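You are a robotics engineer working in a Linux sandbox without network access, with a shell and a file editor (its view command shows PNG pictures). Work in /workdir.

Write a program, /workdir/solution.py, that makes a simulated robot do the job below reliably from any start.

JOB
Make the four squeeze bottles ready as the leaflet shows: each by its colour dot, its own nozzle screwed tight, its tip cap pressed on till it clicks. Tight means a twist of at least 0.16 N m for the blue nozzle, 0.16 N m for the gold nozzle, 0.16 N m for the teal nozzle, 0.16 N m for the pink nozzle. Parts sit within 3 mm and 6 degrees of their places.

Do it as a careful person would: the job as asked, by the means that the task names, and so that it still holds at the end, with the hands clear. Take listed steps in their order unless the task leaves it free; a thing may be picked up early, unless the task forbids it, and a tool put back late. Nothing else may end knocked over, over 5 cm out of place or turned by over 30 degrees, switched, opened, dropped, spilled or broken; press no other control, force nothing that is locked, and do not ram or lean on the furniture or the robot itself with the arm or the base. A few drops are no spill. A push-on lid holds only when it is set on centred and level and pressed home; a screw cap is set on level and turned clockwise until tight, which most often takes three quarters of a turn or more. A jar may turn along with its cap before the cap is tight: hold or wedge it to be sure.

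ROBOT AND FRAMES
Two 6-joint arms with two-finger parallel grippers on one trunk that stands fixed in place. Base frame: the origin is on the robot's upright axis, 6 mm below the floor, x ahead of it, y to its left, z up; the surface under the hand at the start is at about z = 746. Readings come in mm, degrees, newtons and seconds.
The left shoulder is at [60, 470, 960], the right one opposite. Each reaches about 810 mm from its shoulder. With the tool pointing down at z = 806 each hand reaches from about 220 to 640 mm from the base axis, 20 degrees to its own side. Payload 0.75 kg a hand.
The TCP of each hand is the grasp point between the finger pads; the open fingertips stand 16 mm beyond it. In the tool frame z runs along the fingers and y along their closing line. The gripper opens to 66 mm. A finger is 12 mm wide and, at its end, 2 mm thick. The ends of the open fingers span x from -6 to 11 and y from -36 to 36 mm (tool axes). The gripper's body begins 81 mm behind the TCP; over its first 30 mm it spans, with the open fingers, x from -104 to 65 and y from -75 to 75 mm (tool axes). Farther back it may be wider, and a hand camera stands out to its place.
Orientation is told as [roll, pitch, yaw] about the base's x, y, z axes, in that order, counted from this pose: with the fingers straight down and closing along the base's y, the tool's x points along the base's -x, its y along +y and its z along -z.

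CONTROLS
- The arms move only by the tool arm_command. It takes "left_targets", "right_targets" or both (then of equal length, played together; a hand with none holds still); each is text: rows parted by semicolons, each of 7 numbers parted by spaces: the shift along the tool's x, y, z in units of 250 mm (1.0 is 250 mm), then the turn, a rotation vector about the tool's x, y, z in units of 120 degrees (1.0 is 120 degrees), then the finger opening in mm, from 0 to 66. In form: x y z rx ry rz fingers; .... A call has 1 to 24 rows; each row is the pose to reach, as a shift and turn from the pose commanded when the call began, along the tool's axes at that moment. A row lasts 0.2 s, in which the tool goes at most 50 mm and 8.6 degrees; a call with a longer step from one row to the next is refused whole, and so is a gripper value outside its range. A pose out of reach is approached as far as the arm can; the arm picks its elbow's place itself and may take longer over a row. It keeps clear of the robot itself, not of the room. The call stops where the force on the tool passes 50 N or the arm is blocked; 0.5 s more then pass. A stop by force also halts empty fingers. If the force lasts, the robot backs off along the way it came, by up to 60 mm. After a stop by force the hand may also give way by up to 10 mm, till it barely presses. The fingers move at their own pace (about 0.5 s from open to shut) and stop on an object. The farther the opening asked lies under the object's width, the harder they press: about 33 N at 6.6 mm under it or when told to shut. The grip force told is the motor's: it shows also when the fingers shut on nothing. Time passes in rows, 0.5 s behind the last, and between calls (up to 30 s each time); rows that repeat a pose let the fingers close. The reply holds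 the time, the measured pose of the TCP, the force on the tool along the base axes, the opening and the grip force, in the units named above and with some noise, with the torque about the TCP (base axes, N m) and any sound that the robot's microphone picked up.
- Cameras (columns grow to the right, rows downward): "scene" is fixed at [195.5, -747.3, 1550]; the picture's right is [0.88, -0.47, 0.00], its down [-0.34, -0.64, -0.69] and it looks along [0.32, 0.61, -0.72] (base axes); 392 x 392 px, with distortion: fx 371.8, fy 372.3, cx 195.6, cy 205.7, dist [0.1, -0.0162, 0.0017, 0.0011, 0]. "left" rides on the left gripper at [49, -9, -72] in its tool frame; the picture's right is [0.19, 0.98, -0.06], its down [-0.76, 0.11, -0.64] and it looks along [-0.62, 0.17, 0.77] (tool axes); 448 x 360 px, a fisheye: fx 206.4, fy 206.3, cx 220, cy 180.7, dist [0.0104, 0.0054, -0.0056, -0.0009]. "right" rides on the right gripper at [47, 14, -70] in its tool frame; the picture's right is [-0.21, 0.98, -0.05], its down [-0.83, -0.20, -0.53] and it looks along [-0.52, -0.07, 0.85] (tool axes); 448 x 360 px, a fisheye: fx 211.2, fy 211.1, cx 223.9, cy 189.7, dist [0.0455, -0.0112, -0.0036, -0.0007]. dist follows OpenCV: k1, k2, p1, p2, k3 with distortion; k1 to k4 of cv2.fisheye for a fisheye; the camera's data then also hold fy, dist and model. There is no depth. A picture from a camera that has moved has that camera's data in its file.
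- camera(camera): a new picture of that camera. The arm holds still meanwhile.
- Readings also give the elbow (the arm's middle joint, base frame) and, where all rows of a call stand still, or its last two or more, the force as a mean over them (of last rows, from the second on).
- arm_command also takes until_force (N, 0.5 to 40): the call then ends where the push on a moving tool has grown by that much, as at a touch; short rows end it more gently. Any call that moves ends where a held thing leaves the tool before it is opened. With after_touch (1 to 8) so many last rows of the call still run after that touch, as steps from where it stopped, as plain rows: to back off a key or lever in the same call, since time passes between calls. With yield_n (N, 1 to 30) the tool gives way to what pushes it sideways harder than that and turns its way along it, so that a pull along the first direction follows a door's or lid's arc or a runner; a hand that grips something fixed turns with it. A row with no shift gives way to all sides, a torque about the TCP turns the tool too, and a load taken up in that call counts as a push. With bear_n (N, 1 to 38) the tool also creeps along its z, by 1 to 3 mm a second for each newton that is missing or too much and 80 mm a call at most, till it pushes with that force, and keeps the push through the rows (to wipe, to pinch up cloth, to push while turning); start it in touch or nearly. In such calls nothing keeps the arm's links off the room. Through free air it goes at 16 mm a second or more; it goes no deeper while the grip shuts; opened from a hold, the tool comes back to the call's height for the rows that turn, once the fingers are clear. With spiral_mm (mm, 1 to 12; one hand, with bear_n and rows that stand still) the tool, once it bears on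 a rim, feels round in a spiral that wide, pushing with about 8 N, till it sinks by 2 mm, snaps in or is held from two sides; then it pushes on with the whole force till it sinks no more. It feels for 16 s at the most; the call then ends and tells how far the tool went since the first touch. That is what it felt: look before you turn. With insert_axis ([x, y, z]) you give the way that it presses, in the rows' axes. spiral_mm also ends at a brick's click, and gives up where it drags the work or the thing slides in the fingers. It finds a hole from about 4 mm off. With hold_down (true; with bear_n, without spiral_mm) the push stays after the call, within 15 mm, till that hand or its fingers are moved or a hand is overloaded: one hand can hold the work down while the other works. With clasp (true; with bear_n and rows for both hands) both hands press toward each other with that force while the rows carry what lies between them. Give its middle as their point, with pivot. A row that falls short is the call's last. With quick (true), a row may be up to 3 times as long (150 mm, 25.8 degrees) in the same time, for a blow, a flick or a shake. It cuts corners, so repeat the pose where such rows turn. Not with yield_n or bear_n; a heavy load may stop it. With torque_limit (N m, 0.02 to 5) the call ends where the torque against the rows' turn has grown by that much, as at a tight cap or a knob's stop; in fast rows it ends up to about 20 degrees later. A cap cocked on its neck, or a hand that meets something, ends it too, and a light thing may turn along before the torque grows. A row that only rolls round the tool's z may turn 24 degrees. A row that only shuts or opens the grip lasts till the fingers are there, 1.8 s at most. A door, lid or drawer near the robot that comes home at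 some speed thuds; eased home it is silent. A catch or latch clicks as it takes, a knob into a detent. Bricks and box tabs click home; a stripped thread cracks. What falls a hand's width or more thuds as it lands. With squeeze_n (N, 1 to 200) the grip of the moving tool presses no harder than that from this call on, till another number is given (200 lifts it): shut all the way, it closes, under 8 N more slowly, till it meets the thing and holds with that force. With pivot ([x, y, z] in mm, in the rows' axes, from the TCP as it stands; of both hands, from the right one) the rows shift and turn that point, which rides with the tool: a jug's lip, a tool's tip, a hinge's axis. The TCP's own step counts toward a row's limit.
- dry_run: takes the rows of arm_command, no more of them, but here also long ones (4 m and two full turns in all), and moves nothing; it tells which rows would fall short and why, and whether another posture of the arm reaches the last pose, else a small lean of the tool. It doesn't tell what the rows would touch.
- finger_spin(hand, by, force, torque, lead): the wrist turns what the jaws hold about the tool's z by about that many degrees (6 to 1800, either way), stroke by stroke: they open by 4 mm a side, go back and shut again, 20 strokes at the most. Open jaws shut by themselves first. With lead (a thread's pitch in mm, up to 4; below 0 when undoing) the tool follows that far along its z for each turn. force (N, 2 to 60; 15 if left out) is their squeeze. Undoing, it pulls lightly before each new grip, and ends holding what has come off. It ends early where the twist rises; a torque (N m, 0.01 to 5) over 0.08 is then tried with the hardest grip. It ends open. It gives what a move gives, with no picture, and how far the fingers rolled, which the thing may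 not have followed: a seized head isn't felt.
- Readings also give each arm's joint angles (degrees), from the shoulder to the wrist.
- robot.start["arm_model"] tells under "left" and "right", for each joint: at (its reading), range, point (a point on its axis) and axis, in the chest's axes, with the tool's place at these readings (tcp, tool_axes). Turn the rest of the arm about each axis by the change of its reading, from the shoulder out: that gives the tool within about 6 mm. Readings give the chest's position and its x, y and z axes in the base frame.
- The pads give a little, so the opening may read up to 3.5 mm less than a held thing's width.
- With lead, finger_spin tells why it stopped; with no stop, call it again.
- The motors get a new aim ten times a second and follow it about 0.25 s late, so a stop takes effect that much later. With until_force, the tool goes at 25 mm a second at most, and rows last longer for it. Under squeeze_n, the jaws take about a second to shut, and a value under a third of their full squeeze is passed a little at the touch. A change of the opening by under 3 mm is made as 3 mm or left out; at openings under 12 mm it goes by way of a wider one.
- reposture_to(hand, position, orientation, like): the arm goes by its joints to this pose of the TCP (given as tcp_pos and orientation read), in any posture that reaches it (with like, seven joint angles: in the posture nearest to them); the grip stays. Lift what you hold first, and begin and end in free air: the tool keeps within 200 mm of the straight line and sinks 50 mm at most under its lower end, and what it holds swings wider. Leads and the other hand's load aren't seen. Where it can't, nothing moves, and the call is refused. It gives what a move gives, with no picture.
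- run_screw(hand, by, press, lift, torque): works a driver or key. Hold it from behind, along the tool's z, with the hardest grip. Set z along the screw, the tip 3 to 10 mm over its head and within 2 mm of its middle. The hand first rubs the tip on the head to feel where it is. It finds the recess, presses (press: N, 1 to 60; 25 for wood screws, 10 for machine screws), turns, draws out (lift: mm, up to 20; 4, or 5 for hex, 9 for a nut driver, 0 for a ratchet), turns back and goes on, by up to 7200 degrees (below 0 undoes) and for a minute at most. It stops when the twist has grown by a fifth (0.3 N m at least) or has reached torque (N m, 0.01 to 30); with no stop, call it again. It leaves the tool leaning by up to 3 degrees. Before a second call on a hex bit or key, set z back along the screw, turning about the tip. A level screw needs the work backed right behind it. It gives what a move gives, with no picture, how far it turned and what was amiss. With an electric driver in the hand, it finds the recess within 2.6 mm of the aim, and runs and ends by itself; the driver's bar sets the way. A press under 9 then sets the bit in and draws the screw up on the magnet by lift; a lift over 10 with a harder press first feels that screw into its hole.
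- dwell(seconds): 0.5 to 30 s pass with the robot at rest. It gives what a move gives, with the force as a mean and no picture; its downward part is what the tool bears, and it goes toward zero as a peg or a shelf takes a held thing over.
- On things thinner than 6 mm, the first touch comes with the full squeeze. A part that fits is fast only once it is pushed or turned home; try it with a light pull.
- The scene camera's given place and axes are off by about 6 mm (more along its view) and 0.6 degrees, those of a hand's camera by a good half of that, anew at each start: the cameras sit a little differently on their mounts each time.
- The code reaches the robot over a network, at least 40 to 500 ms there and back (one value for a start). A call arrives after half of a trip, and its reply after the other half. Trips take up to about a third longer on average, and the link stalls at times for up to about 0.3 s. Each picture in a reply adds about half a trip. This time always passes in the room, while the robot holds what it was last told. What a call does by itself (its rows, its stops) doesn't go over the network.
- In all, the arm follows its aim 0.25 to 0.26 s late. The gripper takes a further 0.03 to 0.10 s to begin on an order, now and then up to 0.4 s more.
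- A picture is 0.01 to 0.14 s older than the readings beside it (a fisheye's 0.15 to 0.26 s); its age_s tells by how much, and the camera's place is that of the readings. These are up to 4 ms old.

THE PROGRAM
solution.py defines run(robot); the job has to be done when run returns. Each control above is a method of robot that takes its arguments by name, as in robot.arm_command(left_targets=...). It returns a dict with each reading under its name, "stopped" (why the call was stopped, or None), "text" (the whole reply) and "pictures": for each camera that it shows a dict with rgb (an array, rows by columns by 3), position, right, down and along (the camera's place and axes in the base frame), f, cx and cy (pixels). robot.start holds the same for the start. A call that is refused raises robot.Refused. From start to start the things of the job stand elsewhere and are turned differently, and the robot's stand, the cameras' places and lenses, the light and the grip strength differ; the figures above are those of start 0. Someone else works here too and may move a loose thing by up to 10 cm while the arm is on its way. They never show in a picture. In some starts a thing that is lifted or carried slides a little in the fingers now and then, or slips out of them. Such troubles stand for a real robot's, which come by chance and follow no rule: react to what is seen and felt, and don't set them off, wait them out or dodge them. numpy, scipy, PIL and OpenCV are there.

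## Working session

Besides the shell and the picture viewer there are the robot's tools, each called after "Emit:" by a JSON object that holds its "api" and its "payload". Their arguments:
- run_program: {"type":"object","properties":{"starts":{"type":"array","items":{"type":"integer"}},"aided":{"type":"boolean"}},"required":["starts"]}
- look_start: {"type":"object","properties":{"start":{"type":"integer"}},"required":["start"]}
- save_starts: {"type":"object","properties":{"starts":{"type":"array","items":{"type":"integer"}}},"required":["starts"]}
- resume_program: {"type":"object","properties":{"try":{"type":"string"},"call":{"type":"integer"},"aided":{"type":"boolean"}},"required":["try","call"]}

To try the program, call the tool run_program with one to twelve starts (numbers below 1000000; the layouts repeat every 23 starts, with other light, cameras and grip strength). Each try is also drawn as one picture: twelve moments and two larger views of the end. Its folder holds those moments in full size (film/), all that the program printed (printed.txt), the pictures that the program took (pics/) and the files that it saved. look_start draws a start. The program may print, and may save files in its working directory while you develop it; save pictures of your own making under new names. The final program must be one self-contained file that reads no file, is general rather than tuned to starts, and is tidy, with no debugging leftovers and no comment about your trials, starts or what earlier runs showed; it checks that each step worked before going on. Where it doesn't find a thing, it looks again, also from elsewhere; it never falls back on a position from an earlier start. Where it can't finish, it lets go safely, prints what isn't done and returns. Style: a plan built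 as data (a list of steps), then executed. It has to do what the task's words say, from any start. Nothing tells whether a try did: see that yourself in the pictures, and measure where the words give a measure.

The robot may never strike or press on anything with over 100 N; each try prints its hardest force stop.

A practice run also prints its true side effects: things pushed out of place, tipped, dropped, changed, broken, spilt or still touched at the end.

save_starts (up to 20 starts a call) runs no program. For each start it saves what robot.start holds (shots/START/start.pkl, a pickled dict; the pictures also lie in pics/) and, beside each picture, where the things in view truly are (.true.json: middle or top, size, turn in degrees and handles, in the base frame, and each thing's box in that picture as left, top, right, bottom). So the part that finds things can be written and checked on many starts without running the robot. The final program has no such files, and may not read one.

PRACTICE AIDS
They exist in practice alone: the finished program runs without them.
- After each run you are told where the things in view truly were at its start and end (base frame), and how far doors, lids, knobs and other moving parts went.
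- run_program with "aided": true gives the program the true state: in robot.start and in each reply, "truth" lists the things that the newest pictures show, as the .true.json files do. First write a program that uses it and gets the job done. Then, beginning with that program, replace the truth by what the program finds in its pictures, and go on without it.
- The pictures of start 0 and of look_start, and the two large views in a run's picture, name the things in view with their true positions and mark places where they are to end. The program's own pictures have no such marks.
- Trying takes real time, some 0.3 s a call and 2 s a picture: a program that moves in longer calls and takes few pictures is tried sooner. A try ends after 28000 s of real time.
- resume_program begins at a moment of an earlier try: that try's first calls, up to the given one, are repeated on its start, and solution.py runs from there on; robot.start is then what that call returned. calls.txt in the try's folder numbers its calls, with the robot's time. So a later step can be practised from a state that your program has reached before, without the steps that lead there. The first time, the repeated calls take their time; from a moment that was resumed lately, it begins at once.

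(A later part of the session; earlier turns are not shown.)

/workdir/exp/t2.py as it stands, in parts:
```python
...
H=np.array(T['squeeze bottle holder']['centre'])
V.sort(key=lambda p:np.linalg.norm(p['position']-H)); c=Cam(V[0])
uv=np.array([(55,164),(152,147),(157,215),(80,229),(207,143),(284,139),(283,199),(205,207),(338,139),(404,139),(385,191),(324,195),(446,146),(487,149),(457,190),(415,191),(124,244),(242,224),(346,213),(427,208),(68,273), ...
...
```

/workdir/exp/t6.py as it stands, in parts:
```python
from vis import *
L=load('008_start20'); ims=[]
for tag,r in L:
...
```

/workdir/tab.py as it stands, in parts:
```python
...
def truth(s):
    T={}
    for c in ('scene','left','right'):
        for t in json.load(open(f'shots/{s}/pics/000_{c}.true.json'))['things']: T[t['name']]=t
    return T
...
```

View /workdir/v/a.png

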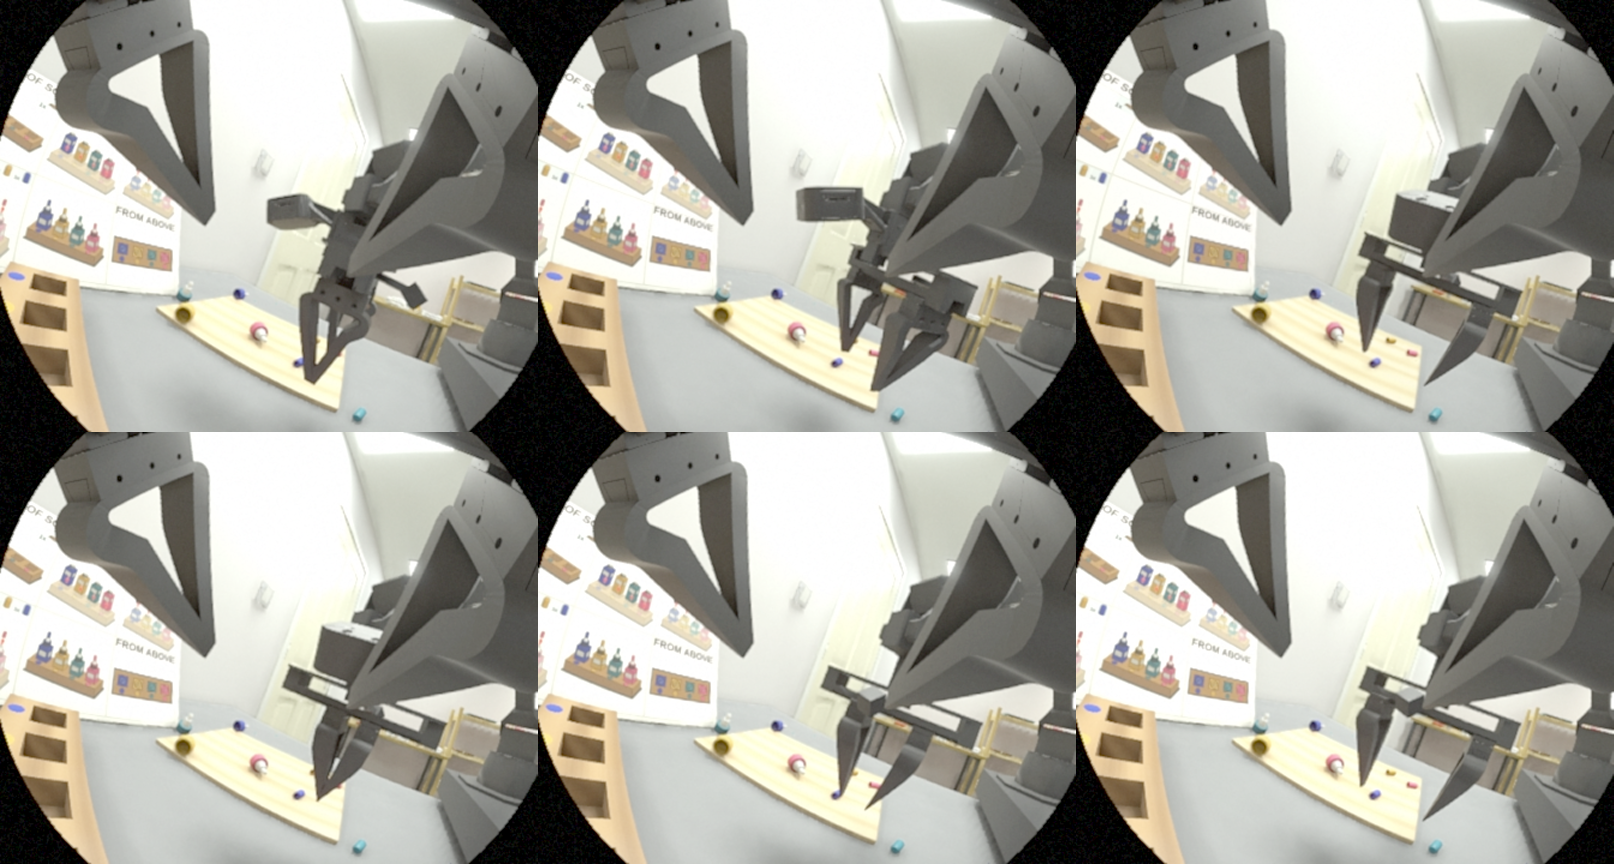

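```bash
mkdir -p /workdir/src; cd /workdir/src; cat > p1_geometry.py <<'E'
"""Readies four squeeze bottles: each into its pocket, nozzle screwed tight, tip cap clicked on.

The hands first calibrate themselves on the holder and survey the table. The job is then a list of
steps; every step looks for its part, carries it (with regrasps or a change of hands where reach or
the part's attitude call for it), fits it and checks the result. Units are mm, degrees and newtons.
"""
import itertools
from dataclasses import dataclass, field

import cv2
import numpy as np
from scipy.spatial.transform import Rotation

HANDS = ("left", "right")
COLOURS = ("pink", "teal", "gold", "blue")
UP = np.array([0.0, 0.0, 1.0])


class Setback(Exception):
    """A step did not work out; it may be tried again."""


# ------------------------------------------------------------------------------------------------
# Geometry. Poses are 4 x 4 matrices; all helpers also take stacks of them.
# ------------------------------------------------------------------------------------------------

def norm(v):
    return np.linalg.norm(v, axis=-1)


def unit(v):
    return v / (norm(v)[..., None] + 1e-12)


def turn(vector):
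    vector = np.asarray(vector, float)
    matrices = Rotation.from_rotvec(vector.reshape(-1, 3), degrees=True).as_matrix()
    return matrices.reshape(vector.shape[:-1] + (3, 3))


def turn_vector(matrix):
    return Rotation.from_matrix(matrix.reshape(-1, 3, 3)).as_rotvec(degrees=True).reshape(matrix.shape[:-1])


def about(axis, angle):
    """The rotation about the axis "x", "y" or "z"."""
    k = "xyz".index(axis)
    i, j = (k + 1) % 3, (k + 2) % 3
    angle = np.radians(angle)
    matrix = np.zeros(np.shape(angle) + (3, 3))
    matrix[..., k, k] = 1
    matrix[..., i, i] = matrix[..., j, j] = np.cos(angle)
    matrix[..., j, i] = np.sin(angle)
    matrix[..., i, j] = -np.sin(angle)
    return matrix


def frame(position=(0, 0, 0), rotation=np.eye(3)):
    position = np.asarray(position, float)
    pose = np.zeros(np.broadcast_shapes(position.shape[:-1], rotation.shape[:-2]) + (4, 4))
    pose[..., :3, :3], pose[..., :3, 3], pose[..., 3, 3] = rotation, position, 1
    return pose


def place(pose):
    return pose[..., :3, 3]


def axes(pose):
    return pose[..., :3, :3]


def inverse(pose):
    back = axes(pose).swapaxes(-1, -2)
    return frame(-(back @ place(pose)[..., None])[..., 0], back)


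def carry(pose, points):
    """Rows of points from the pose's frame into the frame that the pose is given in."""
    return np.asarray(points, float) @ axes(pose).swapaxes(-1, -2) + place(pose)[..., None, :]


def shifted(pose, shift):
    return frame(place(pose) + shift, axes(pose))


def nudged(pose, change):
    """The pose shifted by change[:3] and turned by change[3:] about its own origin."""
    return frame(place(pose) + change[..., :3], turn(change[..., 3:]) @ axes(pose))


def gap(pose, other):
    """The nudge that takes other to pose."""
    return np.concatenate([place(pose) - place(other), turn_vector(axes(pose) @ axes(other).swapaxes(-1, -2))], -1)


def heading(v):
    return np.degrees(np.arctan2(v[..., 1], v[..., 0]))


def lean(pose):
    """The angle between the pose's z axis and straight up."""
    return np.degrees(np.arccos(np.clip(pose[..., 2, 2], -1, 1)))


def wrap(angle, period=360):
    return (angle + period / 2) % period - period / 2


def tool_axes(azimuth, tilt, roll=0):
    """The tool pointing down, rolled about itself, then with its fingers swung towards the azimuth."""
    return about("z", azimuth) @ about("y", np.negative(tilt)) @ about("z", roll) @ about("y", 180)


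def grid(*values):
    """All combinations of the values, one to a row."""
    return np.stack(np.meshgrid(*values, indexing="ij"), -1).reshape(-1, len(values)).astype(float)


E
cat > p2_kinematics.py <<'E'
# ------------------------------------------------------------------------------------------------
# Kinematics
# ------------------------------------------------------------------------------------------------

UPPER_ARM, FOREARM, HAND_LENGTH, ELBOW_CRANK = 305.85, 300.0, 199.7, 11.23

# What the readings miss, and how large each part is expected to be.
ERROR_SIZES = np.concatenate([
    [0.4, 0.3, 0.4, 1.5, 1.5, 1.5],      # zero of each joint
    [0.3, 0.3, 0.3, 0.4, 0.4, 0.3],      # drift of each joint per radian
    [0.3, 0.3, 0.3, 0.3],                # sag of shoulder, elbow, forearm and wrist
    [3.0, 3.0, 3.0, 0.5, 0.5, 0.5],      # place of the arm on the trunk
    [3.0, 3.0, 4.0, 0.35, 0.35, 0.35],   # place of the camera on the hand
])


class Kinematics:
    """One arm's geometry, with what calibration has learnt about its errors."""

    def __init__(self, shoulder, camera_mount):
        self.shoulder, self.camera_mount = np.array(shoulder, float), camera_mount
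        self.errors = np.zeros(len(ERROR_SIZES))

    def links(self, q):
        """The poses of elbow, wrist and tool."""
        waist = about("z", q[..., 0])
        elbow = self.shoulder + UPPER_ARM * (waist @ about("y", q[..., 1] + ELBOW_CRANK))[..., 2]
        forearm = waist @ about("y", q[..., 1] + q[..., 2])
        wrist = frame(elbow + FOREARM * forearm[..., 2], forearm @ about("z", q[..., 3]))
        tool = axes(wrist) @ about("y", q[..., 4]) @ about("z", q[..., 5])
        return frame(elbow, forearm), wrist, frame(place(wrist) + HAND_LENGTH * tool[..., 2], tool)

    def read_pose(self, q):
        return self.links(q)[2]

    def read_joints(self, pose):
        """The joints at which the robot would read this pose; NaN where it is out of reach."""
        wrist = place(pose) - HAND_LENGTH * pose[..., :3, 2] - self.shoulder
        cosine = (norm(wrist) ** 2 - UPPER_ARM ** 2 - FOREARM ** 2) / (2 * UPPER_ARM * FOREARM)
        bend = np.arccos(np.where(np.abs(cosine) < 1.01, np.clip(cosine, -1, 1), np.nan))
        raised = (np.arctan2(norm(wrist[..., :2]), wrist[..., 2])
                  - np.arctan2(FOREARM * np.sin(bend), UPPER_ARM + FOREARM * np.cos(bend)))
        waist, raised, bend = heading(wrist), np.degrees(raised), np.degrees(bend)
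        rest = (about("z", waist) @ about("y", raised + bend)).swapaxes(-1, -2) @ axes(pose)
        return np.stack([waist, raised - ELBOW_CRANK, bend + ELBOW_CRANK, heading(rest[..., 2]), lean(rest),
                         heading(rest[..., 2, :] * [-1, 1, 1])], -1)

    def true_pose(self, q, errors=None):
        errors = self.errors if errors is None else errors
        elbow, wrist, tool = self.links(q)
        mass = place(wrist) + 100 * tool[..., :3, 2]
        hinges = [(self.shoulder, elbow[..., :3, 1], 500), (place(elbow), elbow[..., :3, 1], 300),
                  (place(wrist), wrist[..., :3, 2], 100), (place(wrist), wrist[..., :3, 1], 100)]
        load = np.stack([np.cross(mass - at, axis)[..., 2] / lever for at, axis, lever in hinges], -1)
        q = q + errors[..., 0:6] + errors[..., 6:12] * np.radians(q - [0, 30, 70, 0, 60, 0])
        q[..., 1:5] += errors[..., 12:16] * load
        base = frame(self.shoulder)
        return nudged(base, errors[..., 16:22]) @ inverse(base) @ self.read_pose(q)

    def true_mount(self, errors=None):
        return nudged(self.camera_mount, (self.errors if errors is None else errors)[..., 22:28])

    def joints_for(self, pose):
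        """The joint readings at which the tool truly has this pose."""
        q = self.read_joints(pose)
        for _ in range(2):
            q = self.read_joints(pose @ inverse(self.true_pose(q)) @ self.read_pose(q))
        return q


E
cat > p3_views.py <<'E'
# ------------------------------------------------------------------------------------------------
# Pictures
# ------------------------------------------------------------------------------------------------

# Cross sections of a finger: tool z, its span in x, and its span in y outward from the pad's tip.
FINGER = np.array([[16, -3, 3, 0, 2], [0, -6, 11, 0, 8], [-30, -12, 25, 2, 19], [-75, -22, 30, 8, 30]], float)


def camera_pose(picture):
    rotation = np.array([picture["right"], picture["down"], picture["along"]], float).T
    return frame(picture["position"], turn(turn_vector(rotation)))


def sample(image, pixels, smooth=cv2.INTER_LINEAR):
    pixels = np.asarray(pixels, np.float32)
    flat = pixels.ndim == 2
    values = cv2.remap(image, pixels[None] if flat else pixels, None, smooth)
    return values[0] if flat else values


def fill(mask, pixels, value=1):
    """Paints the convex hull of the pixels."""
    hull = cv2.convexHull(np.clip(pixels, -4000, 4000).astype(np.float32))
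    cv2.fillConvexPoly(mask, np.round(hull * 16).astype(np.int32), value, shift=4)


class View:
    """A picture from a hand's fisheye camera, with the state of the hand when it was taken."""

    def __init__(self, picture, kinematics, joints, opening):
        self.kinematics, self.joints, self.opening = kinematics, joints, opening
        self.focal = np.array([picture["f"], picture["fy"]])
        self.centre = np.array([picture["cx"], picture["cy"]])
        self.lens = np.r_[np.asarray(picture["dist"], float)[::-1], 1]
        self.raw = np.asarray(picture["rgb"], np.uint8)
        self.rgb = cv2.GaussianBlur(self.raw.astype(np.float32), (0, 0), 0.7)
        self.locate()

    def locate(self):
        """Works out where the camera was, and which pixels the fingers and the lens leave free."""
        self.tool = self.kinematics.true_pose(self.joints)
        self.pose = self.tool @ self.kinematics.true_mount()
        hidden = np.zeros(self.raw.shape[:2], np.uint8)
        levels = np.linspace(0, len(FINGER) - 1, 4 * len(FINGER) - 3)
        sections = np.stack([np.interp(levels, range(len(FINGER)), column) for column in FINGER.T], -1)
        for side in (-1, 1):
            rings = [self.project(carry(self.tool, grid(np.linspace(x0, x1, 4), side * (self.opening / 2 + np.array([y0, y1])), [z])))
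                     for z, x0, x1, y0, y1 in sections]
            for pair in zip(rings, rings[1:]):
                fill(hidden, np.vstack(pair))
        self.fingers = hidden
        rows, columns = np.indices(hidden.shape)
        off_axis = np.hypot(columns - self.centre[0], rows - self.centre[1])
        radii = off_axis.astype(int).ravel()
        lit = np.bincount(radii, self.rgb.max(2).ravel() > 25) / np.maximum(np.bincount(radii), 1)
        hidden = hidden | (off_axis > np.flatnonzero(lit > 0.2).max() - 2)
        self.free = 1 - cv2.dilate(hidden, np.ones((5, 5)), borderType=cv2.BORDER_CONSTANT, borderValue=1)

    def project(self, points):
        local = (points - place(self.pose)) @ axes(self.pose)
        off = np.hypot(local[..., 0], local[..., 1]) + 1e-9
        angle = np.arctan2(off, local[..., 2])
        bent = angle * np.polyval(self.lens, np.minimum(angle, 1.4) ** 2)
        return local[..., :2] * (bent / off)[..., None] * self.focal + self.centre

    def rays(self, pixels):
        flat = (np.asarray(pixels, float) - self.centre) / self.focal
        angle = bent = norm(flat)
        for _ in range(6):
            angle = bent / np.polyval(self.lens, np.minimum(angle, 1.4) ** 2)
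        return np.concatenate([unit(flat) * np.sin(angle)[..., None], np.cos(angle)[..., None]], -1) @ axes(self.pose).T

    def on_level(self, pixels, height):
        """Where the pixels' rays meet a level plane; very far off for rays that do not."""
        rays = self.rays(pixels)
        return place(self.pose) + rays * ((height - self.pose[2, 3]) / np.minimum(rays[..., 2], -1e-3))[..., None]

    def sees(self, points):
        return sample(self.free, self.project(points), cv2.INTER_NEAREST) > 0


@dataclass
class Fit:
    """A shape's pose as fitted to edges."""
    pose: np.ndarray
    information: np.ndarray
    hits: float      # edge points that lie where the shape puts them
    tried: int       # edge points that were in sight

    @property
    def quality(self):
        return self.hits / (self.tried + 4)


def find_edges(shape, pose, view, reach, free):
    """Searches across the shape's outline; gives its points, the edges found, their normals and weights."""
    points, outward, along, kinds = shape.outline(carry(inverse(pose), [place(view.pose)])[0])
    pixels, outer, onward = view.project(carry(pose, np.stack([points, points + 0.1 * outward, points + 0.1 * along])))
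    normals = unit((onward - pixels)[:, ::-1] * [1, -1])
    normals *= np.sign(np.sum(normals * (outer - pixels), 1))[:, None]
    steps = np.arange(-reach - 2.5, reach + 2.6, 0.5)
    lines = pixels[:, None] + steps[:, None] * normals[:, None]
    clear = sample(free, lines, cv2.INTER_NEAREST) > 0
    middle = len(steps) // 2
    in_sight = clear[:, middle - 2:middle + 3].all(1)
    slope, merit = shape.edge_signal(view, lines, kinds)
    best = 1 + (merit * slope * clear[:, 4:-4])[:, 1:-1].argmax(1)
    rows = np.arange(len(best))
    for _ in range(2):
        best = np.clip(best + np.stack([slope[rows, best + k] for k in (-1, 0, 1)]).argmax(0) - 1, 1, slope.shape[1] - 2)
    before, peak, after = (slope[rows, best + k] for k in (-1, 0, 1))
    offset = steps[best + 4] + 0.25 * np.clip((before - after) / np.minimum(before - 2 * peak + after, -1e-6), -2, 2)
    weight = np.clip(peak * merit[rows, best] / 6 - 0.4, 0, 1) * (peak >= np.maximum(before, after))
    return tuple(a[in_sight] for a in (points, pixels + offset[:, None] * normals, normals, weight))


def fit_shape(shape, pose, views, spread, reaches=(4, 3, 2, 1.5), masks=None, expected=None):
    """Moves the shape onto its edges in the views.

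    spread holds the directions (columns, as nudges) in which the pose may leave the expected one,
    each as long as is usual; six numbers stand for the base axes.
    """
    spread = np.diag(spread) if np.ndim(spread) == 1 else spread
    prior = np.linalg.inv(spread @ spread.T)
    expected = pose if expected is None else expected
    masks = masks or [view.free for view in views]
    trials = np.vstack([np.zeros(6), 0.01 * np.eye(6)])
    for reach in reaches:
        edges = [find_edges(shape, pose, view, reach, mask) for view, mask in zip(views, masks)]
        found = np.concatenate([weight for *_, weight in edges])
        for tolerance in (reach, reach / 2, reach / 3.5):
            poses = nudged(pose, trials)
            misses = np.hstack([np.sum((view.project(carry(poses, points)) - pixels) * normals, -1)
                                for view, (points, pixels, normals, _) in zip(views, edges)])
            slopes = (misses[1:] - misses[0]) / 0.01
            weight = found / (1 + (misses[0] / tolerance) ** 2) ** 2 / 0.4 ** 2
            information = slopes * weight @ slopes.T
            pose = nudged(pose, -np.linalg.solve(information + prior, slopes * weight @ misses[0] + prior @ gap(pose, expected)))
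    return Fit(pose, information, np.sum(found * np.exp(-(misses[0] / 0.8) ** 2)), len(found))


E
cat > p4_holder.py <<'E'
# ------------------------------------------------------------------------------------------------
# The holder, which is also the target that the hands calibrate on
# ------------------------------------------------------------------------------------------------

USUAL_TABLE, USUAL_SCALE = 742.0, 0.97


class HolderShape:
    """The holder's top face: four square pockets in a row along x, and a colour dot beside each."""

    # How the colour changes on the way out of a pocket.
    BRIGHTER = np.array([0.7, 0.6, 0.4])

    def __init__(self, scale):
        self.scale = scale
        row = 66 * (np.arange(4) - 1.5)
        self.pockets, self.dots = scale * grid(row, [8], [0]), scale * grid(row, [-30], [0])
        self.pocket_half, self.dot_radius, self.depth = 20.65 * scale, 9.5 * scale, 26 * scale
        self.half, self.height = scale * np.array([135, 45, 0]), 40 * scale
        parts = [self._border(centre, np.array([self.pocket_half] * 2 + [0]), 6, 0) for centre in self.pockets]
        parts.append(self._border(np.zeros(3), self.half, 12, 1))
        around = about("z", np.arange(0, 360, 30))
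        parts += [(dot + self.dot_radius * around[..., 0], around[..., 0], around[..., 1], np.ones(len(around)))
                  for dot in self.dots]
        self._outline = [np.concatenate(column) for column in zip(*parts)]

    @staticmethod
    def _border(centre, half, count, kind):
        sides = about("z", np.repeat([0, 90, 180, 270], count))
        steps = np.tile(np.linspace(-0.8, 0.8, count), 4)[:, None]
        return centre + half * (sides[..., 0] + steps * sides[..., 1]), sides[..., 0], sides[..., 1], np.full(4 * count, kind)

    def outline(self, eye):
        return self._outline

    def edge_signal(self, view, lines, kinds):
        colours = sample(view.rgb, lines, cv2.INTER_CUBIC)
        change = colours[:, 5:-3] - colours[:, 3:-5]
        slope = np.where(kinds[:, None] == 0, change @ self.BRIGHTER, norm(change))
        return slope, np.ones_like(slope)


def search_holder(view, shape, height):
    """Finds the holder anywhere in a view, as four dark squares in a row in wood."""
    cell = 3
    xs, ys = np.arange(200, 900, cell), np.arange(-600, 600, cell)
    spots = grid(xs, ys, [height]).reshape(len(xs), len(ys), 3)
    flat, seen = sample(view.rgb, view.project(spots)) + 1, view.sees(spots)
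    red = np.log(flat[..., 0] + 10)
    wood = (seen & (flat[..., 0] > 1.2 * flat[..., 2])).astype(np.float32)
    inner = cv2.blur(red, (8, 8))
    around = [np.round(10.5 * about("z", angle)[:2, 0]).astype(int) for angle in range(0, 360, 30)]
    rim = np.sort([np.roll(cv2.blur(red, (2, 2)), step, (0, 1)) for step in around], 0)[2]
    dark = np.clip(rim - inner, 0, 1) * np.mean([np.roll(wood, step, (0, 1)) for step in around], 0) ** 2 * seen
    dark = cv2.GaussianBlur(dark, (0, 0), 1.5)
    peaks = np.argwhere((dark == cv2.dilate(dark, np.ones((11, 11)))) & (dark > 0.08))
    rows = []
    for a, b in itertools.combinations(peaks, 2):
        if 155 < cell * norm(b - a) < 235:
            values = dark[tuple(np.round(np.linspace(a, b, 7)).astype(int).T)]
            rows.append((values[::2].min() - values[1::2].max(), spots[tuple(a)], spots[tuple(b)]))
    fits = []
    for strength, a, b in sorted(rows, key=lambda row: -row[0])[:2]:
        if strength < 0.05:
            break
        eye = place(view.pose)
        middle = eye + ((a + b) / 2 - eye) * np.ptp(shape.pockets[:, 0]) / norm(b - a)
        for way in (b - a, a - b):
            guess = frame(middle, about("z", heading(way))) @ frame(-shape.pockets.mean(0))
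            fits.append(fit_shape(shape, guess, [view], [20, 20, 20, 4, 4, 4], reaches=(4, 4, 3, 2, 1.5)))
    best = max(fits, key=lambda fit: fit.hits, default=None)
    return best if best and best.quality > 0.72 and best.hits > 100 else None


class Calibration:
    """Solves for the holder's pose and size and both arms' errors from all sightings of the holder."""

    def __init__(self, kinematics):
        self.kinematics, self.sightings = kinematics, []
        self.shape, self.pose = HolderShape(USUAL_SCALE), None

    @property
    def table(self):
        return USUAL_TABLE if self.pose is None else self.pose[2, 3] - self.shape.height

    def add(self, view, fit):
        lever = np.eye(6)
        lever[:3, 3:] = np.radians(np.cross(place(fit.pose) - place(view.pose), np.eye(3)))
        jitter = lever * [0.3, 0.3, 0.3, 0.08, 0.08, 0.08]
        doubt = np.linalg.inv(fit.information + 1e-4 * np.eye(6)) + jitter @ jitter.T
        seen = inverse(view.pose) @ fit.pose
        self.sightings.append((view.kinematics, view.joints, frame(place(seen) / self.shape.scale, axes(seen)),
                               np.linalg.inv(np.linalg.cholesky(doubt))))
        if self.pose is None:
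            self.pose = frame(place(fit.pose), about("z", heading(fit.pose[:3, 0])))
        self.solve()

    def _misses(self, unknowns):
        holder = frame(unknowns[:, None, :3], about("z", unknowns[:, None, 3]))
        misses = []
        for kinematics, errors in zip(self.kinematics, np.split(unknowns[:, None, 5:], 2, -1)):
            own = [sighting[1:] for sighting in self.sightings if sighting[0] is kinematics]
            if own:
                joints, seen, trust = map(np.array, zip(*own))
                errors = errors * ERROR_SIZES
                found = (kinematics.true_pose(joints, errors) @ kinematics.true_mount(errors)
                         @ frame(place(seen) * unknowns[:, None, 4:5] / 100, axes(seen)))
                misses.append((trust @ gap(found, holder)[..., None])[..., 0])
        return np.concatenate(misses, 1)

    def solve(self):
        unknowns = np.concatenate([place(self.pose), [heading(self.pose[:3, 0]), 100 * self.shape.scale],
                                   *(kinematics.errors / ERROR_SIZES for kinematics in self.kinematics)])
        count = len(unknowns)
        usual, pull = np.zeros(count), np.ones(count)
        usual[4], pull[:5] = 100 * USUAL_SCALE, [0, 0, 0, 0, 0.1]
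        for _ in range(3):
            misses = self._misses(unknowns + np.vstack([np.zeros(count), 0.01 * np.eye(count)]))
            weight = np.repeat(1 / (1 + (norm(misses[0]) / 6) ** 2), 6)
            misses = misses.reshape(count + 1, -1)
            slopes = (misses[1:] - misses[0]) / 0.01
            unknowns -= np.linalg.solve(slopes * weight @ slopes.T + np.diag(pull),
                                        slopes * weight @ misses[0] + pull * (unknowns - usual))
        self.pose, self.shape = frame(unknowns[:3], about("z", unknowns[3])), HolderShape(unknowns[4] / 100)
        for kinematics, errors in zip(self.kinematics, np.split(unknowns[5:], 2)):
            kinematics.errors = errors * ERROR_SIZES


E
cd ..; cat > exp/lib.py <<'E'
import glob,pickle,sys,time,os
for _f in sorted(glob.glob('/workdir/src/p*.py')): exec(compile(open(_f).read(),_f,'exec'))
np.set_printoptions(precision=2,suppress=True,linewidth=200)
def load(run,name='log.pkl'): return pickle.load(open(f'/workdir/runs/{run}/{name}','rb'))
def show(name,ims,cols):
    ims=[np.ascontiguousarray(i).astype(np.uint8) for i in ims]
    while len(ims)%cols: ims.append(ims[0]*0)
    cv2.imwrite(f'/workdir/v/{name}.png',np.vstack([np.hstack(ims[i:i+cols]) for i in range(0,len(ims),cols)])[:,:,::-1])
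def truths(L):
    T={}
    for tag,r in L:
        for t in r.get('truth') or []: T.setdefault(t['name'],t)
    return T
def rpose(r,h): return frame(r[h+'_tcp_pos'],Rotation.from_euler('xyz',r[h+'_orientation'],degrees=True).as_matrix()@about('y',180))
def kins(r): return {h:Kinematics([60,470 if h=='left' else -470,959.9],inverse(rpose(r,h))@camera_pose(r['pictures'][h])) for h in HANDS}
def mkview(K,r,h): return View(r['pictures'][h],K[h],K[h].read_joints(rpose(r,h)),r[h+'_grip_width'])
def calib(L,verbose=False):
    K=kins(L[0][1]); C=Calibration(list(K.values()))
    for tag,r in L:
        if tag in('view','survey'):
            h=list(r['pictures'])[0]; v=mkview(K,r,h); f=search_holder(v,C.shape,C.table+C.shape.height)
            if verbose: print(tag[0]+h[0],'-' if f is None else '%.2f/%d'%(f.quality,f.hits),end=' ')
            if f: C.add(v,f)
    return K,C
E
cat > exp/t7.py <<'E'
from lib import *
for run in ('006_start8','006_start12','006_start20'):
    L=load(run); t=time.time(); K,C=calib(L,True); print('\n',place(C.pose),heading(C.pose[:3,0]),C.shape.scale*280,truths(L)['squeeze bottle holder'],time.time()-t)
    for h in HANDS: print(K[h].errors)
    pickle.dump({h:K[h].errors for h in HANDS},open(f'/workdir/exp/err_{run}.pkl','wb'))
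E
python3 exp/t7.py
```

```text
sl - sl - sl - sl 0.94/183 sl - vl 0.93/181 vl - vl 0.92/179 vl - vl 0.92/175 vl - vl 0.92/181 vl 0.93/177 vl 0.89/174 vl - vl - vl - vl 0.92/170 vl 0.87/170 vl 0.90/176 vl 0.93/182 vl 0.93/182 vl - sr - sr - sr - sr 0.91/172 sr - vr 0.93/181 vr 0.94/184 vr 0.93/182 vr 0.92/180 vr 0.91/178 vr 0.91/178 vr 0.92/180 vr 0.92/170 vr 0.93/182 vr - vr 0.91/179 vr - vr 0.91/178 vr 0.92/181 vr 0.91/178 vr 0.92/180 vr 0.91/175 vr 0.90/172 
 [491.2   -2.05 784.72] 78.3492724977105 270.5390555103151 {'name': 'squeeze bottle holder', 'centre': [487.0, -2.0, 765.0], 'size': [271.0, 97.0, 39.0], 'yaw': 78.0, 'tilt': 0, 'foot_top_z': [746.0, 785.0]} 2.388397216796875
[ 0.09 -0.05 -0.34 -0.98 -0.56 -0.48 -0.   -0.04 -0.09 -0.14  0.03  0.01 -0.06 -0.08  0.05  0.1   0.11  0.97 -0.89 -0.29  0.39  0.14  1.42  0.94 -4.17 -0.05 -0.02 -0.04]
[-0.04 -0.1  -0.23  0.56 -0.85 -0.34 -0.08  0.11  0.06 -0.04  0.06  0.03 -0.13 -0.15 -0.05  0.11 -0.11 -0.97  0.89  0.1   0.66 -0.07  0.08  1.42  0.49  0.01 -0.19 -0.04]
sl - sl - sl - sl - sl - vl - vl 0.91/167 vl - vl 0.90/163 vl - vl 0.89/171 vl 0.91/178 vl 0.90/177 vl - vl - vl 0.91/172 vl 0.90/173 vl 0.90/176 vl - vl 0.91/165 vl - vl 0.91/174 vl 0.92/174 sr - sr - sr - sr 0.90/177 sr - vr 0.91/178 vr 0.91/169 vr 0.91/178 vr 0.91/179 vr 0.92/179 vr - vr - vr 0.93/176 vr - vr 0.90/176 vr - vr - vr - vr - vr 0.92/181 vr - vr 0.93/182 vr 0.86/152 
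 [531.01  26.57 781.96] 122.61260287681434 268.9137899787231 {'name': 'squeeze bottle holder', 'centre': [532.0, 26.0, 763.0], 'size': [269.0, 96.0, 38.0], 'yaw': 123.0, 'tilt': 0, 'foot_top_z': [744.0, 782.0]} 2.175078868865967
[-0.1  -0.08 -0.06  0.48 -0.09  1.41  0.02 -0.08 -0.09 -0.12 -0.06 -0.08  0.01  0.07  0.12 -0.02 -1.13  0.89  0.18 -0.31  0.2  -0.15 -3.09 -0.94  0.4  -0.26 -0.25  0.1 ]
[-0.23 -0.11 -0.09  1.57  1.05 -0.37 -0.04  0.07  0.04 -0.1   0.06  0.07 -0.08 -0.02 -0.01  0.05  1.13 -0.89 -0.18  0.37  0.41 -0.36 -2.53  1.25 -3.39  0.12  0.51 -0.04]
sl - sl - sl - sl - sl - vl 0.93/181 vl 0.90/173 vl 0.89/174 vl 0.91/151 vl 0.87/170 vl 0.88/172 vl - vl 0.90/158 vl 0.89/173 vl - vl 0.90/176 vl 0.92/180 vl - vl - vl 0.90/165 vl 0.90/169 vl 0.91/178 vl 0.85/167 sr - sr - sr - sr - sr - vr 0.81/142 vr 0.83/163 vr 0.83/153 vr 0.78/150 vr 0.82/161 vr 0.81/154 vr - vr - vr 0.81/154 vr 0.80/156 vr 0.82/160 vr - vr 0.74/145 vr - vr 0.80/153 vr - vr 0.83/161 vr - 
 [530.35  67.82 785.49] 169.4799275338451 273.3205995648468 {'name': 'squeeze bottle holder', 'centre': [525.0, 68.0, 764.0], 'size': [273.0, 98.0, 39.0], 'yaw': 169.0, 'tilt': 0, 'foot_top_z': [744.0, 783.0]} 2.121412992477417
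[ 0.08 -0.08 -0.05 -0.06 -0.87 -1.95  0.03 -0.04 -0.17  0.05 -0.12 -0.05 -0.1   0.02 -0.02  0.05  0.87 -1.23  0.56 -0.03  0.08  0.13 -2.93  0.17 -0.82  0.15 -0.38 -0.1 ]
[ 0.17 -0.02 -0.07 -1.83 -1.11 -1.66  0.1   0.12  0.06 -0.12  0.02 -0.13 -0.01 -0.03  0.1   0.05 -0.87  1.23 -0.56 -0.1  -0.38  0.26  2.91  3.23 -4.   -0.02 -0.03 -0.12]
```

```bash
cd /workdir; cat > exp/t8.py <<'E'
from lib import *
L=load('008_start20'); K=kins(L[0][1]); E=pickle.load(open('/workdir/exp/err_006_start20.pkl','rb'))
for h in HANDS: K[h].errors=E[h]
G=[r for tag,r in L if tag=='grip']; ims=[]
for i,pl,off in ((5,'x',0),(5,'x',16),(2,'y',0),(7,'y',0)):
    r=G[i]; v=mkview(K,r,'left'); T=K['right'].true_pose(K['right'].read_joints(rpose(r,'right')))
    a,z=np.meshgrid(np.arange(-120,90,1/3.5),np.arange(-160,25,1/3.5)); P=np.stack([a,a*0+off,z] if pl=='x' else [a*0+off,a,z],-1)
    im=sample(v.raw,v.project(carry(T,P)),cv2.INTER_CUBIC); im=(255*(im/255.)**.55).astype(np.uint8)
    for g in range(-160,100,20):
        cv2.line(im,(int((g+120)*3.5),0),(int((g+120)*3.5),999),(255,120,120),1); cv2.line(im,(0,int((g+160)*3.5)),(999,int((g+160)*3.5)),(255,120,120),1)
        cv2.putText(im,str(g),(int((g+120)*3.5),12),0,.4,(0,0,255)); cv2.putText(im,str(g),(0,int((g+160)*3.5)),0,.4,(0,0,255))
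    ims.append(im)
print(K['right'].true_mount())
show('a',ims,2)
E
python3 exp/t8.py
```

```text
[[ -0.3   -0.75  -0.58  58.26]
 [  0.95  -0.29  -0.11  19.02]
 [ -0.08  -0.59   0.8  -76.92]
 [  0.     0.     0.     1.  ]]
```

View /workdir/v/a.png

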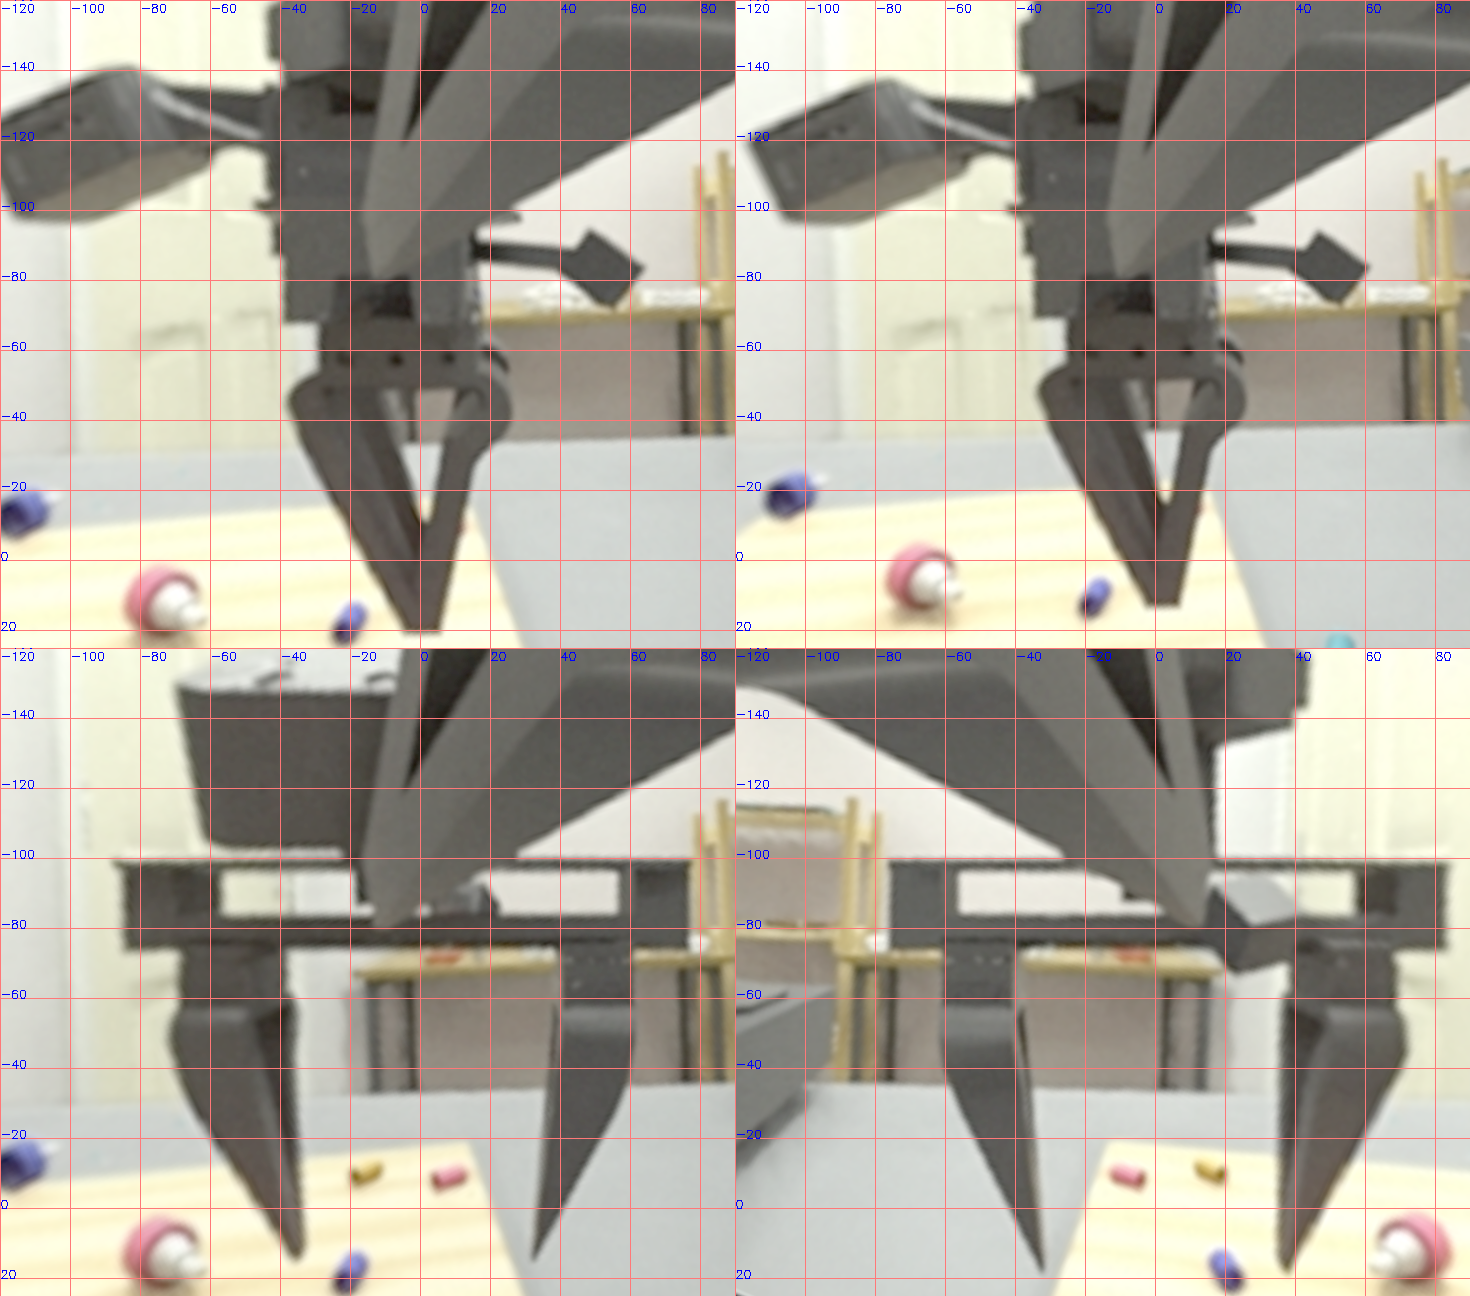

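```bash
cd /workdir; sed -i 's/^FINGER = .*/FINGER = np.array([[16, -3, 6.5, 0, 1.5], [-30, -22, 16, 3.5, 23], [-42, -29, 26, 4.5, 27], [-76, -27, 22, 6, 28]])/' src/p3_views.py
cat > exp/t9.py <<'E'
from lib import *
ims=[]
for run in ('006_start8','006_start12','006_start20'):
    L=load(run); K=kins(L[0][1]); E=pickle.load(open(f'/workdir/exp/err_{run}.pkl','rb'))
    for h in HANDS:
        K[h].errors=E[h]
        r=[r for tag,r in L if tag=='fingers' and h in r['pictures']][1]; v=mkview(K,r,h)
        im=cv2.resize((255*(v.raw/255.)**.6).astype(np.uint8),None,fx=4,fy=4,interpolation=cv2.INTER_CUBIC)
        for s in (-1,1):
            for xi in (1,2):
                for yi in (3,4):
                    P=np.array([[f[xi],s*(v.opening/2+f[yi]),f[0]] for f in np.linspace(FINGER[0],FINGER[1],16)])
                    for u in v.project(carry(v.tool,P)): cv2.circle(im,tuple(np.round((u+.5)*4-.5).astype(int)),1,(255,0,0),-1)
        u=np.round(v.project(carry(v.tool,[[0,0,16]]))[0]*4).astype(int)
        ims.append(im[u[1]-120:u[1]+200,u[0]-260:u[0]+260])
show('a',ims,2)
E
python3 exp/t9.py
```

```text
(no output)
```

View /workdir/v/a.png

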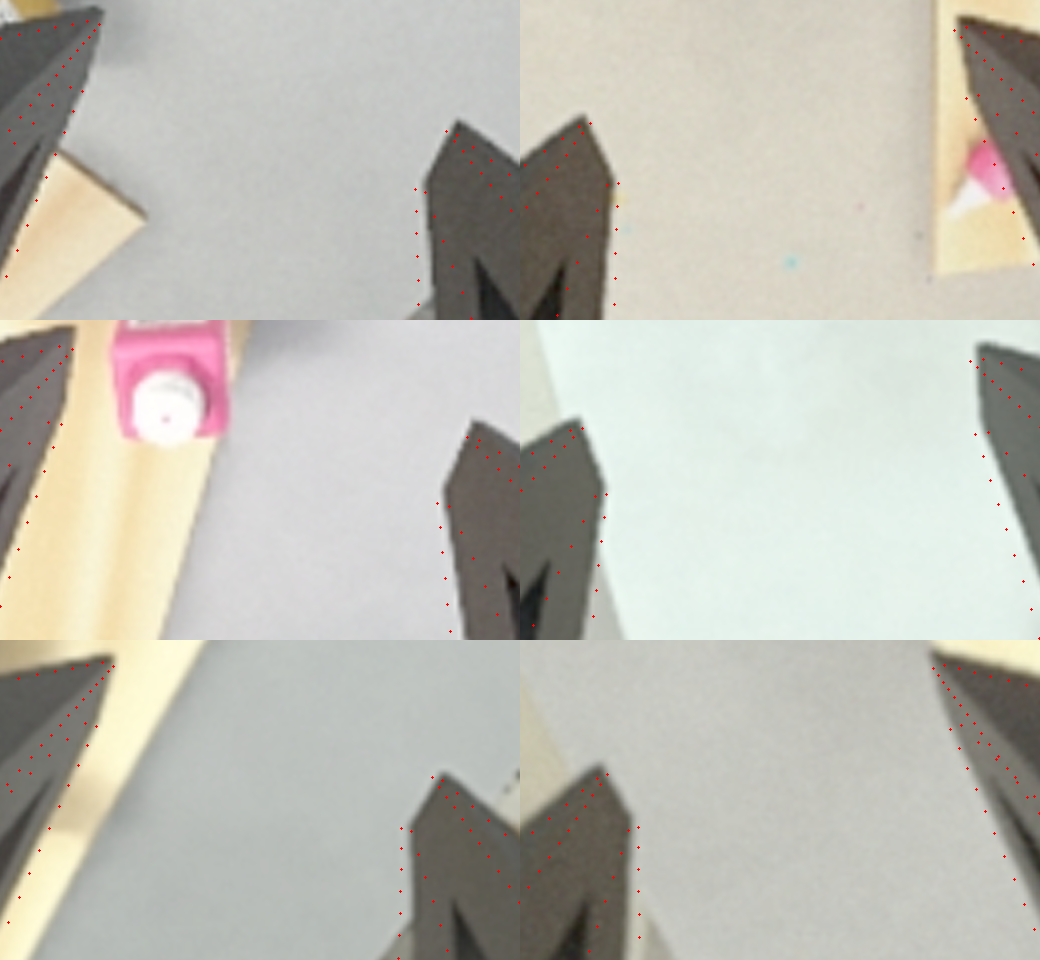

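```bash
cd /workdir/src; cat > p6_arm.py <<'E'
# ------------------------------------------------------------------------------------------------
# Moving an arm
# ------------------------------------------------------------------------------------------------

WIDE_OPEN = 66.0
JOINT_LOW = np.array([-110, -60, 30, -125, 12, -165])
JOINT_HIGH = np.array([110, 66, 160, 125, 120, 165])


def joint_room(q):
    """How far the joints are inside the range that is used; negative outside it."""
    return np.nan_to_num(np.minimum(q - JOINT_LOW, JOINT_HIGH - q).min(-1), nan=-999)


class Arm:
    """One arm. Each joint lags its aim by a sag and a dead band, which the aims sent make up for."""

    DEAD_BAND = np.array([0.13, 1.1, 0.45, 0.28, 0.25, 0.22])
    SAG = np.array([0, 0.9, 0.25, 0, 0.45, 0])

    def __init__(self, robot, side):
        self.robot, self.side, self.reply = robot, side, robot.start
        shoulder = np.add(robot.start["chest position"], robot.start["arm_model"][side]["point"][1])
        mount = inverse(self.read_pose) @ camera_pose(robot.start["pictures"][side])
        self.kinematics = Kinematics(shoulder, mount)
        self.outward = np.sign(shoulder[1])
        self.aim, self.sag, self.dead_band = self.joints, self.SAG.copy(), self.DEAD_BAND.copy()
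        self.way = np.zeros(6)
        self.asked_opening = WIDE_OPEN

    def reading(self, name):
        return np.array(self.reply[f"{self.side}_{name}"], float)

    @property
    def read_pose(self):
        rotation = Rotation.from_euler("xyz", self.reading("orientation"), degrees=True).as_matrix()
        return frame(self.reading("tcp_pos"), rotation @ about("y", 180))

    @property
    def joints(self):
        return self.kinematics.read_joints(self.read_pose)

    @property
    def pose(self):
        return self.kinematics.true_pose(self.joints)

    @property
    def opening(self):
        return float(self.reading("grip_width"))

    def look(self):
        picture = self.robot.camera(camera=self.side)["pictures"][self.side]
        return View(picture, self.kinematics, self.joints, self.opening)

    def send(self, aims, **options):
        """Plays the joint aims, one to a row."""
        for first in range(0, len(aims), 24):
            batch = np.array(aims[first:first + 24])
            steps = inverse(self.kinematics.read_pose(self.aim)) @ self.kinematics.read_pose(batch)
            rows = np.c_[place(steps) / 250, turn_vector(axes(steps)) / 120, np.full(len(batch), self.asked_opening)]
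            targets = "; ".join(" ".join(f"{number:.6f}" for number in row) for row in rows)
            self.reply = self.robot.arm_command(**{f"{self.side}_targets": targets}, **options)
            self.aim = batch[-1]
            if self.reply["stopped"]:
                self.aim = self.joints
                raise Setback(f"the {self.side} arm {self.reply['stopped']}")

    def follow(self, path, free=True):
        """Goes through the rows of joints. A move through free air also updates sag and dead band."""
        start = self.joints
        ways = np.clip(np.diff(np.vstack([start, path]), axis=0) / 0.06, -1, 1)
        aims = np.vstack([start + 0.8 * ways[0] * self.dead_band, path + ways * self.dead_band]) - self.sag
        self.send(aims)
        if free:
            moved = (np.abs(ways[-1]) == 1) & (np.abs(self.joints - start) > 0.05)
            miss = np.clip(self.joints - path[-1], -0.6, 0.6)
            turned_back = moved & (ways[-1] * self.way < 0)
            self.sag += miss * np.where(turned_back, 0.2, 0.4)
            self.dead_band = np.clip(self.dead_band - 0.2 * miss * ways[-1] * turned_back, 0.5 * self.DEAD_BAND, 2 * self.DEAD_BAND)
            self.way = np.where(moved, ways[-1], self.way)

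    def swing(self, waypoints):
        """Goes by the joints through the waypoints, slowing down at the end."""
        path, last = [], self.joints
        for q in waypoints:
            steps = np.linspace(last, q, 21)
            poses = self.kinematics.read_pose(steps)
            change = gap(poses[1:], poses[:-1])
            count = int(20 * max(norm(change[:, :3]).max() / 30, norm(change[:, 3:]).max() / 5)) + 1
            path += list(np.linspace(last, q, count + 1)[1:])
            before, last = q + (last - q) / count / 3, q
        self.follow(np.array(path[:-1] + [before, last]))

    def line(self, target, step):
        """Rows of joints that lead straight to the target."""
        start = self.pose
        change = gap(target, start)
        count = int(max(norm(change[:3]) / step, norm(change[3:]) / 4)) + 1
        path = self.kinematics.joints_for(nudged(start, np.linspace(0, 1, count + 1)[1:, None] * change))
        if joint_room(path).min() < -8:
            raise Setback(f"the {self.side} arm cannot reach there")
        return path

    def slide(self, target, step=8.0, free=True):
        self.follow(self.line(target, step), free)

    def settle(self, target, tolerance=0.5):
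        """Homes in on the target through free air."""
        for _ in range(7):
            change = gap(target, self.pose)
            if norm(change[:3] * [1, 1, 0.7]) < tolerance and norm(change[3:]) < 1:
                return
            self.slide(target)

    def set_fingers(self, opening, squeeze=200):
        self.asked_opening = opening
        self.send([self.aim] * 2, squeeze_n=squeeze)


E
cd ..; cat > exp/dev.py <<'E'
import pickle as _pk, time as _time, traceback as _tb, zlib as _z
np.set_printoptions(precision=2,suppress=True,linewidth=200)
class Logged:
    def __init__(s,r): s._r=r; s.start=r.start; s.Refused=r.Refused; s.state=dict(r.start); s.log=[('start',r.start)]; s.tag='view'; s.n=0; s.truth={t['name']:t for t in r.start.get('truth',[])}
    def __getattr__(s,k):
        f=getattr(s._r,k)
        def g(**kw):
            r=f(**kw); s.n+=1; s.state.update(r); s.truth.update({t['name']:t for t in r.get('truth',[])})
            if k=='camera': s.log.append((s.tag,dict(s.state,n=s.n)))
            return r
        return g
    def save(s): _pk.dump(s.log,open('log.pkl','wb'))
E
cat > build.sh <<'E'
#!/bin/bash
# build.sh [extra files appended after the program]
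cd /workdir; cat src/p*.py "$@" > solution.py; python3 -m py_compile solution.py
E
chmod +x build.sh; cat > exp/e1.py <<'E'
def survey(robot):
    arms={h:Arm(robot,h) for h in HANDS}; C=Calibration([a.kinematics for a in arms.values()])
    for a in arms.values():
        a.home=a.kinematics.read_joints(frame([330,470*a.outward,1020],tool_axes(0,0))); a.swing([a.home]); print(a.joints-a.aim,a.way)
    robot.tag='scene'; robot.camera(camera='scene')
    for a in arms.values():
        s=a.outward; robot.tag='survey'
        for p,R in [([430,450*s,1000],tool_axes(0,10,0)),([520,400*s,990],tool_axes(-10*s,35,0)),([400,230*s,990],tool_axes(-30*s,10,0)),([520,200*s,990],tool_axes(-35*s,40,0)),([480,20*s,990],tool_axes(-45*s,45,30*s))]:
            a.swing([a.kinematics.joints_for(frame(p,R))]); v=a.look(); f=search_holder(v,C.shape,C.table+C.shape.height)
            if f: C.add(v,f)
        a.swing([a.home])
    print('sightings',len(C.sightings))
    if C.pose is None: return
    for a in arms.values():
        robot.tag='view'; K=a.kinematics; H=place(C.pose); rng=np.random.default_rng(0); n=4000
        p=H+rng.uniform([-220,-220,130],[30,220,230],(n,3)); az=heading(p-K.shoulder); da=rng.uniform(-70,70,n)
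        T=frame(p,tool_axes(az+da,rng.uniform(0,60,n),rng.uniform(-120,120,n)-da)); q=K.joints_for(T)
        ok=(joint_room(q)>5)&(p[:,0]<540); T=T[ok]; q=q[ok]
        v=a.look(); P=carry(v.tool@inverse(T),carry(C.pose,grid(np.linspace(-135,135,7),[-45,45],[0])))
        ok=v.sees(P).all(1); T=T[ok]; q=q[ok]; d=norm(place(T@K.camera_mount)-H); ok=d<np.percentile(d,70); q=q[ok]; print(a.side,len(q),d.min())
        pick=[0]
        while len(pick)<8: pick.append(norm((q[:,None]-q[pick])*[2,1,1,1,1,.5]).min(1).argmax())
        for qq in sorted(q[pick],key=lambda x:x[5]):
            a.swing([qq]); v=a.look(); f=search_holder(v,C.shape,C.table+C.shape.height); print(a.joints-qq,f and round(f.quality,2))
            if f: C.add(v,f)
        a.swing([a.home]); print(a.sag,a.dead_band)
    return arms,C
def run(robot):
    robot=Logged(robot)
    try:
        arms,C=survey(robot); off=place(C.pose)-robot.truth['squeeze bottle holder']['centre']-[0,0,19.5]; print('off',off)
        robot.tag='close'
        for h,name,hs in (('right','teal nozzle',45),('right','blue tip cap',30),('left','gold squeeze bottle',85)):
            a=arms[h]; c=np.array(robot.truth[name]['centre'])+off; az=heading(c-a.kinematics.shoulder)
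            for roll in (-120,-60,0,60,120):
                T=frame(c+[0,0,hs],tool_axes(az,0,roll)); a.swing([a.kinematics.joints_for(shifted(T,[0,0,20]))]); e=[]
                for i in range(5): a.slide(T); e.append(gap(a.pose,T)[:3])
                print(*np.round(e,1)); a.look()
            a.swing([a.home])
    finally: robot.save()
E
./build.sh exp/dev.py exp/e1.py
```

```text
(no output)
```

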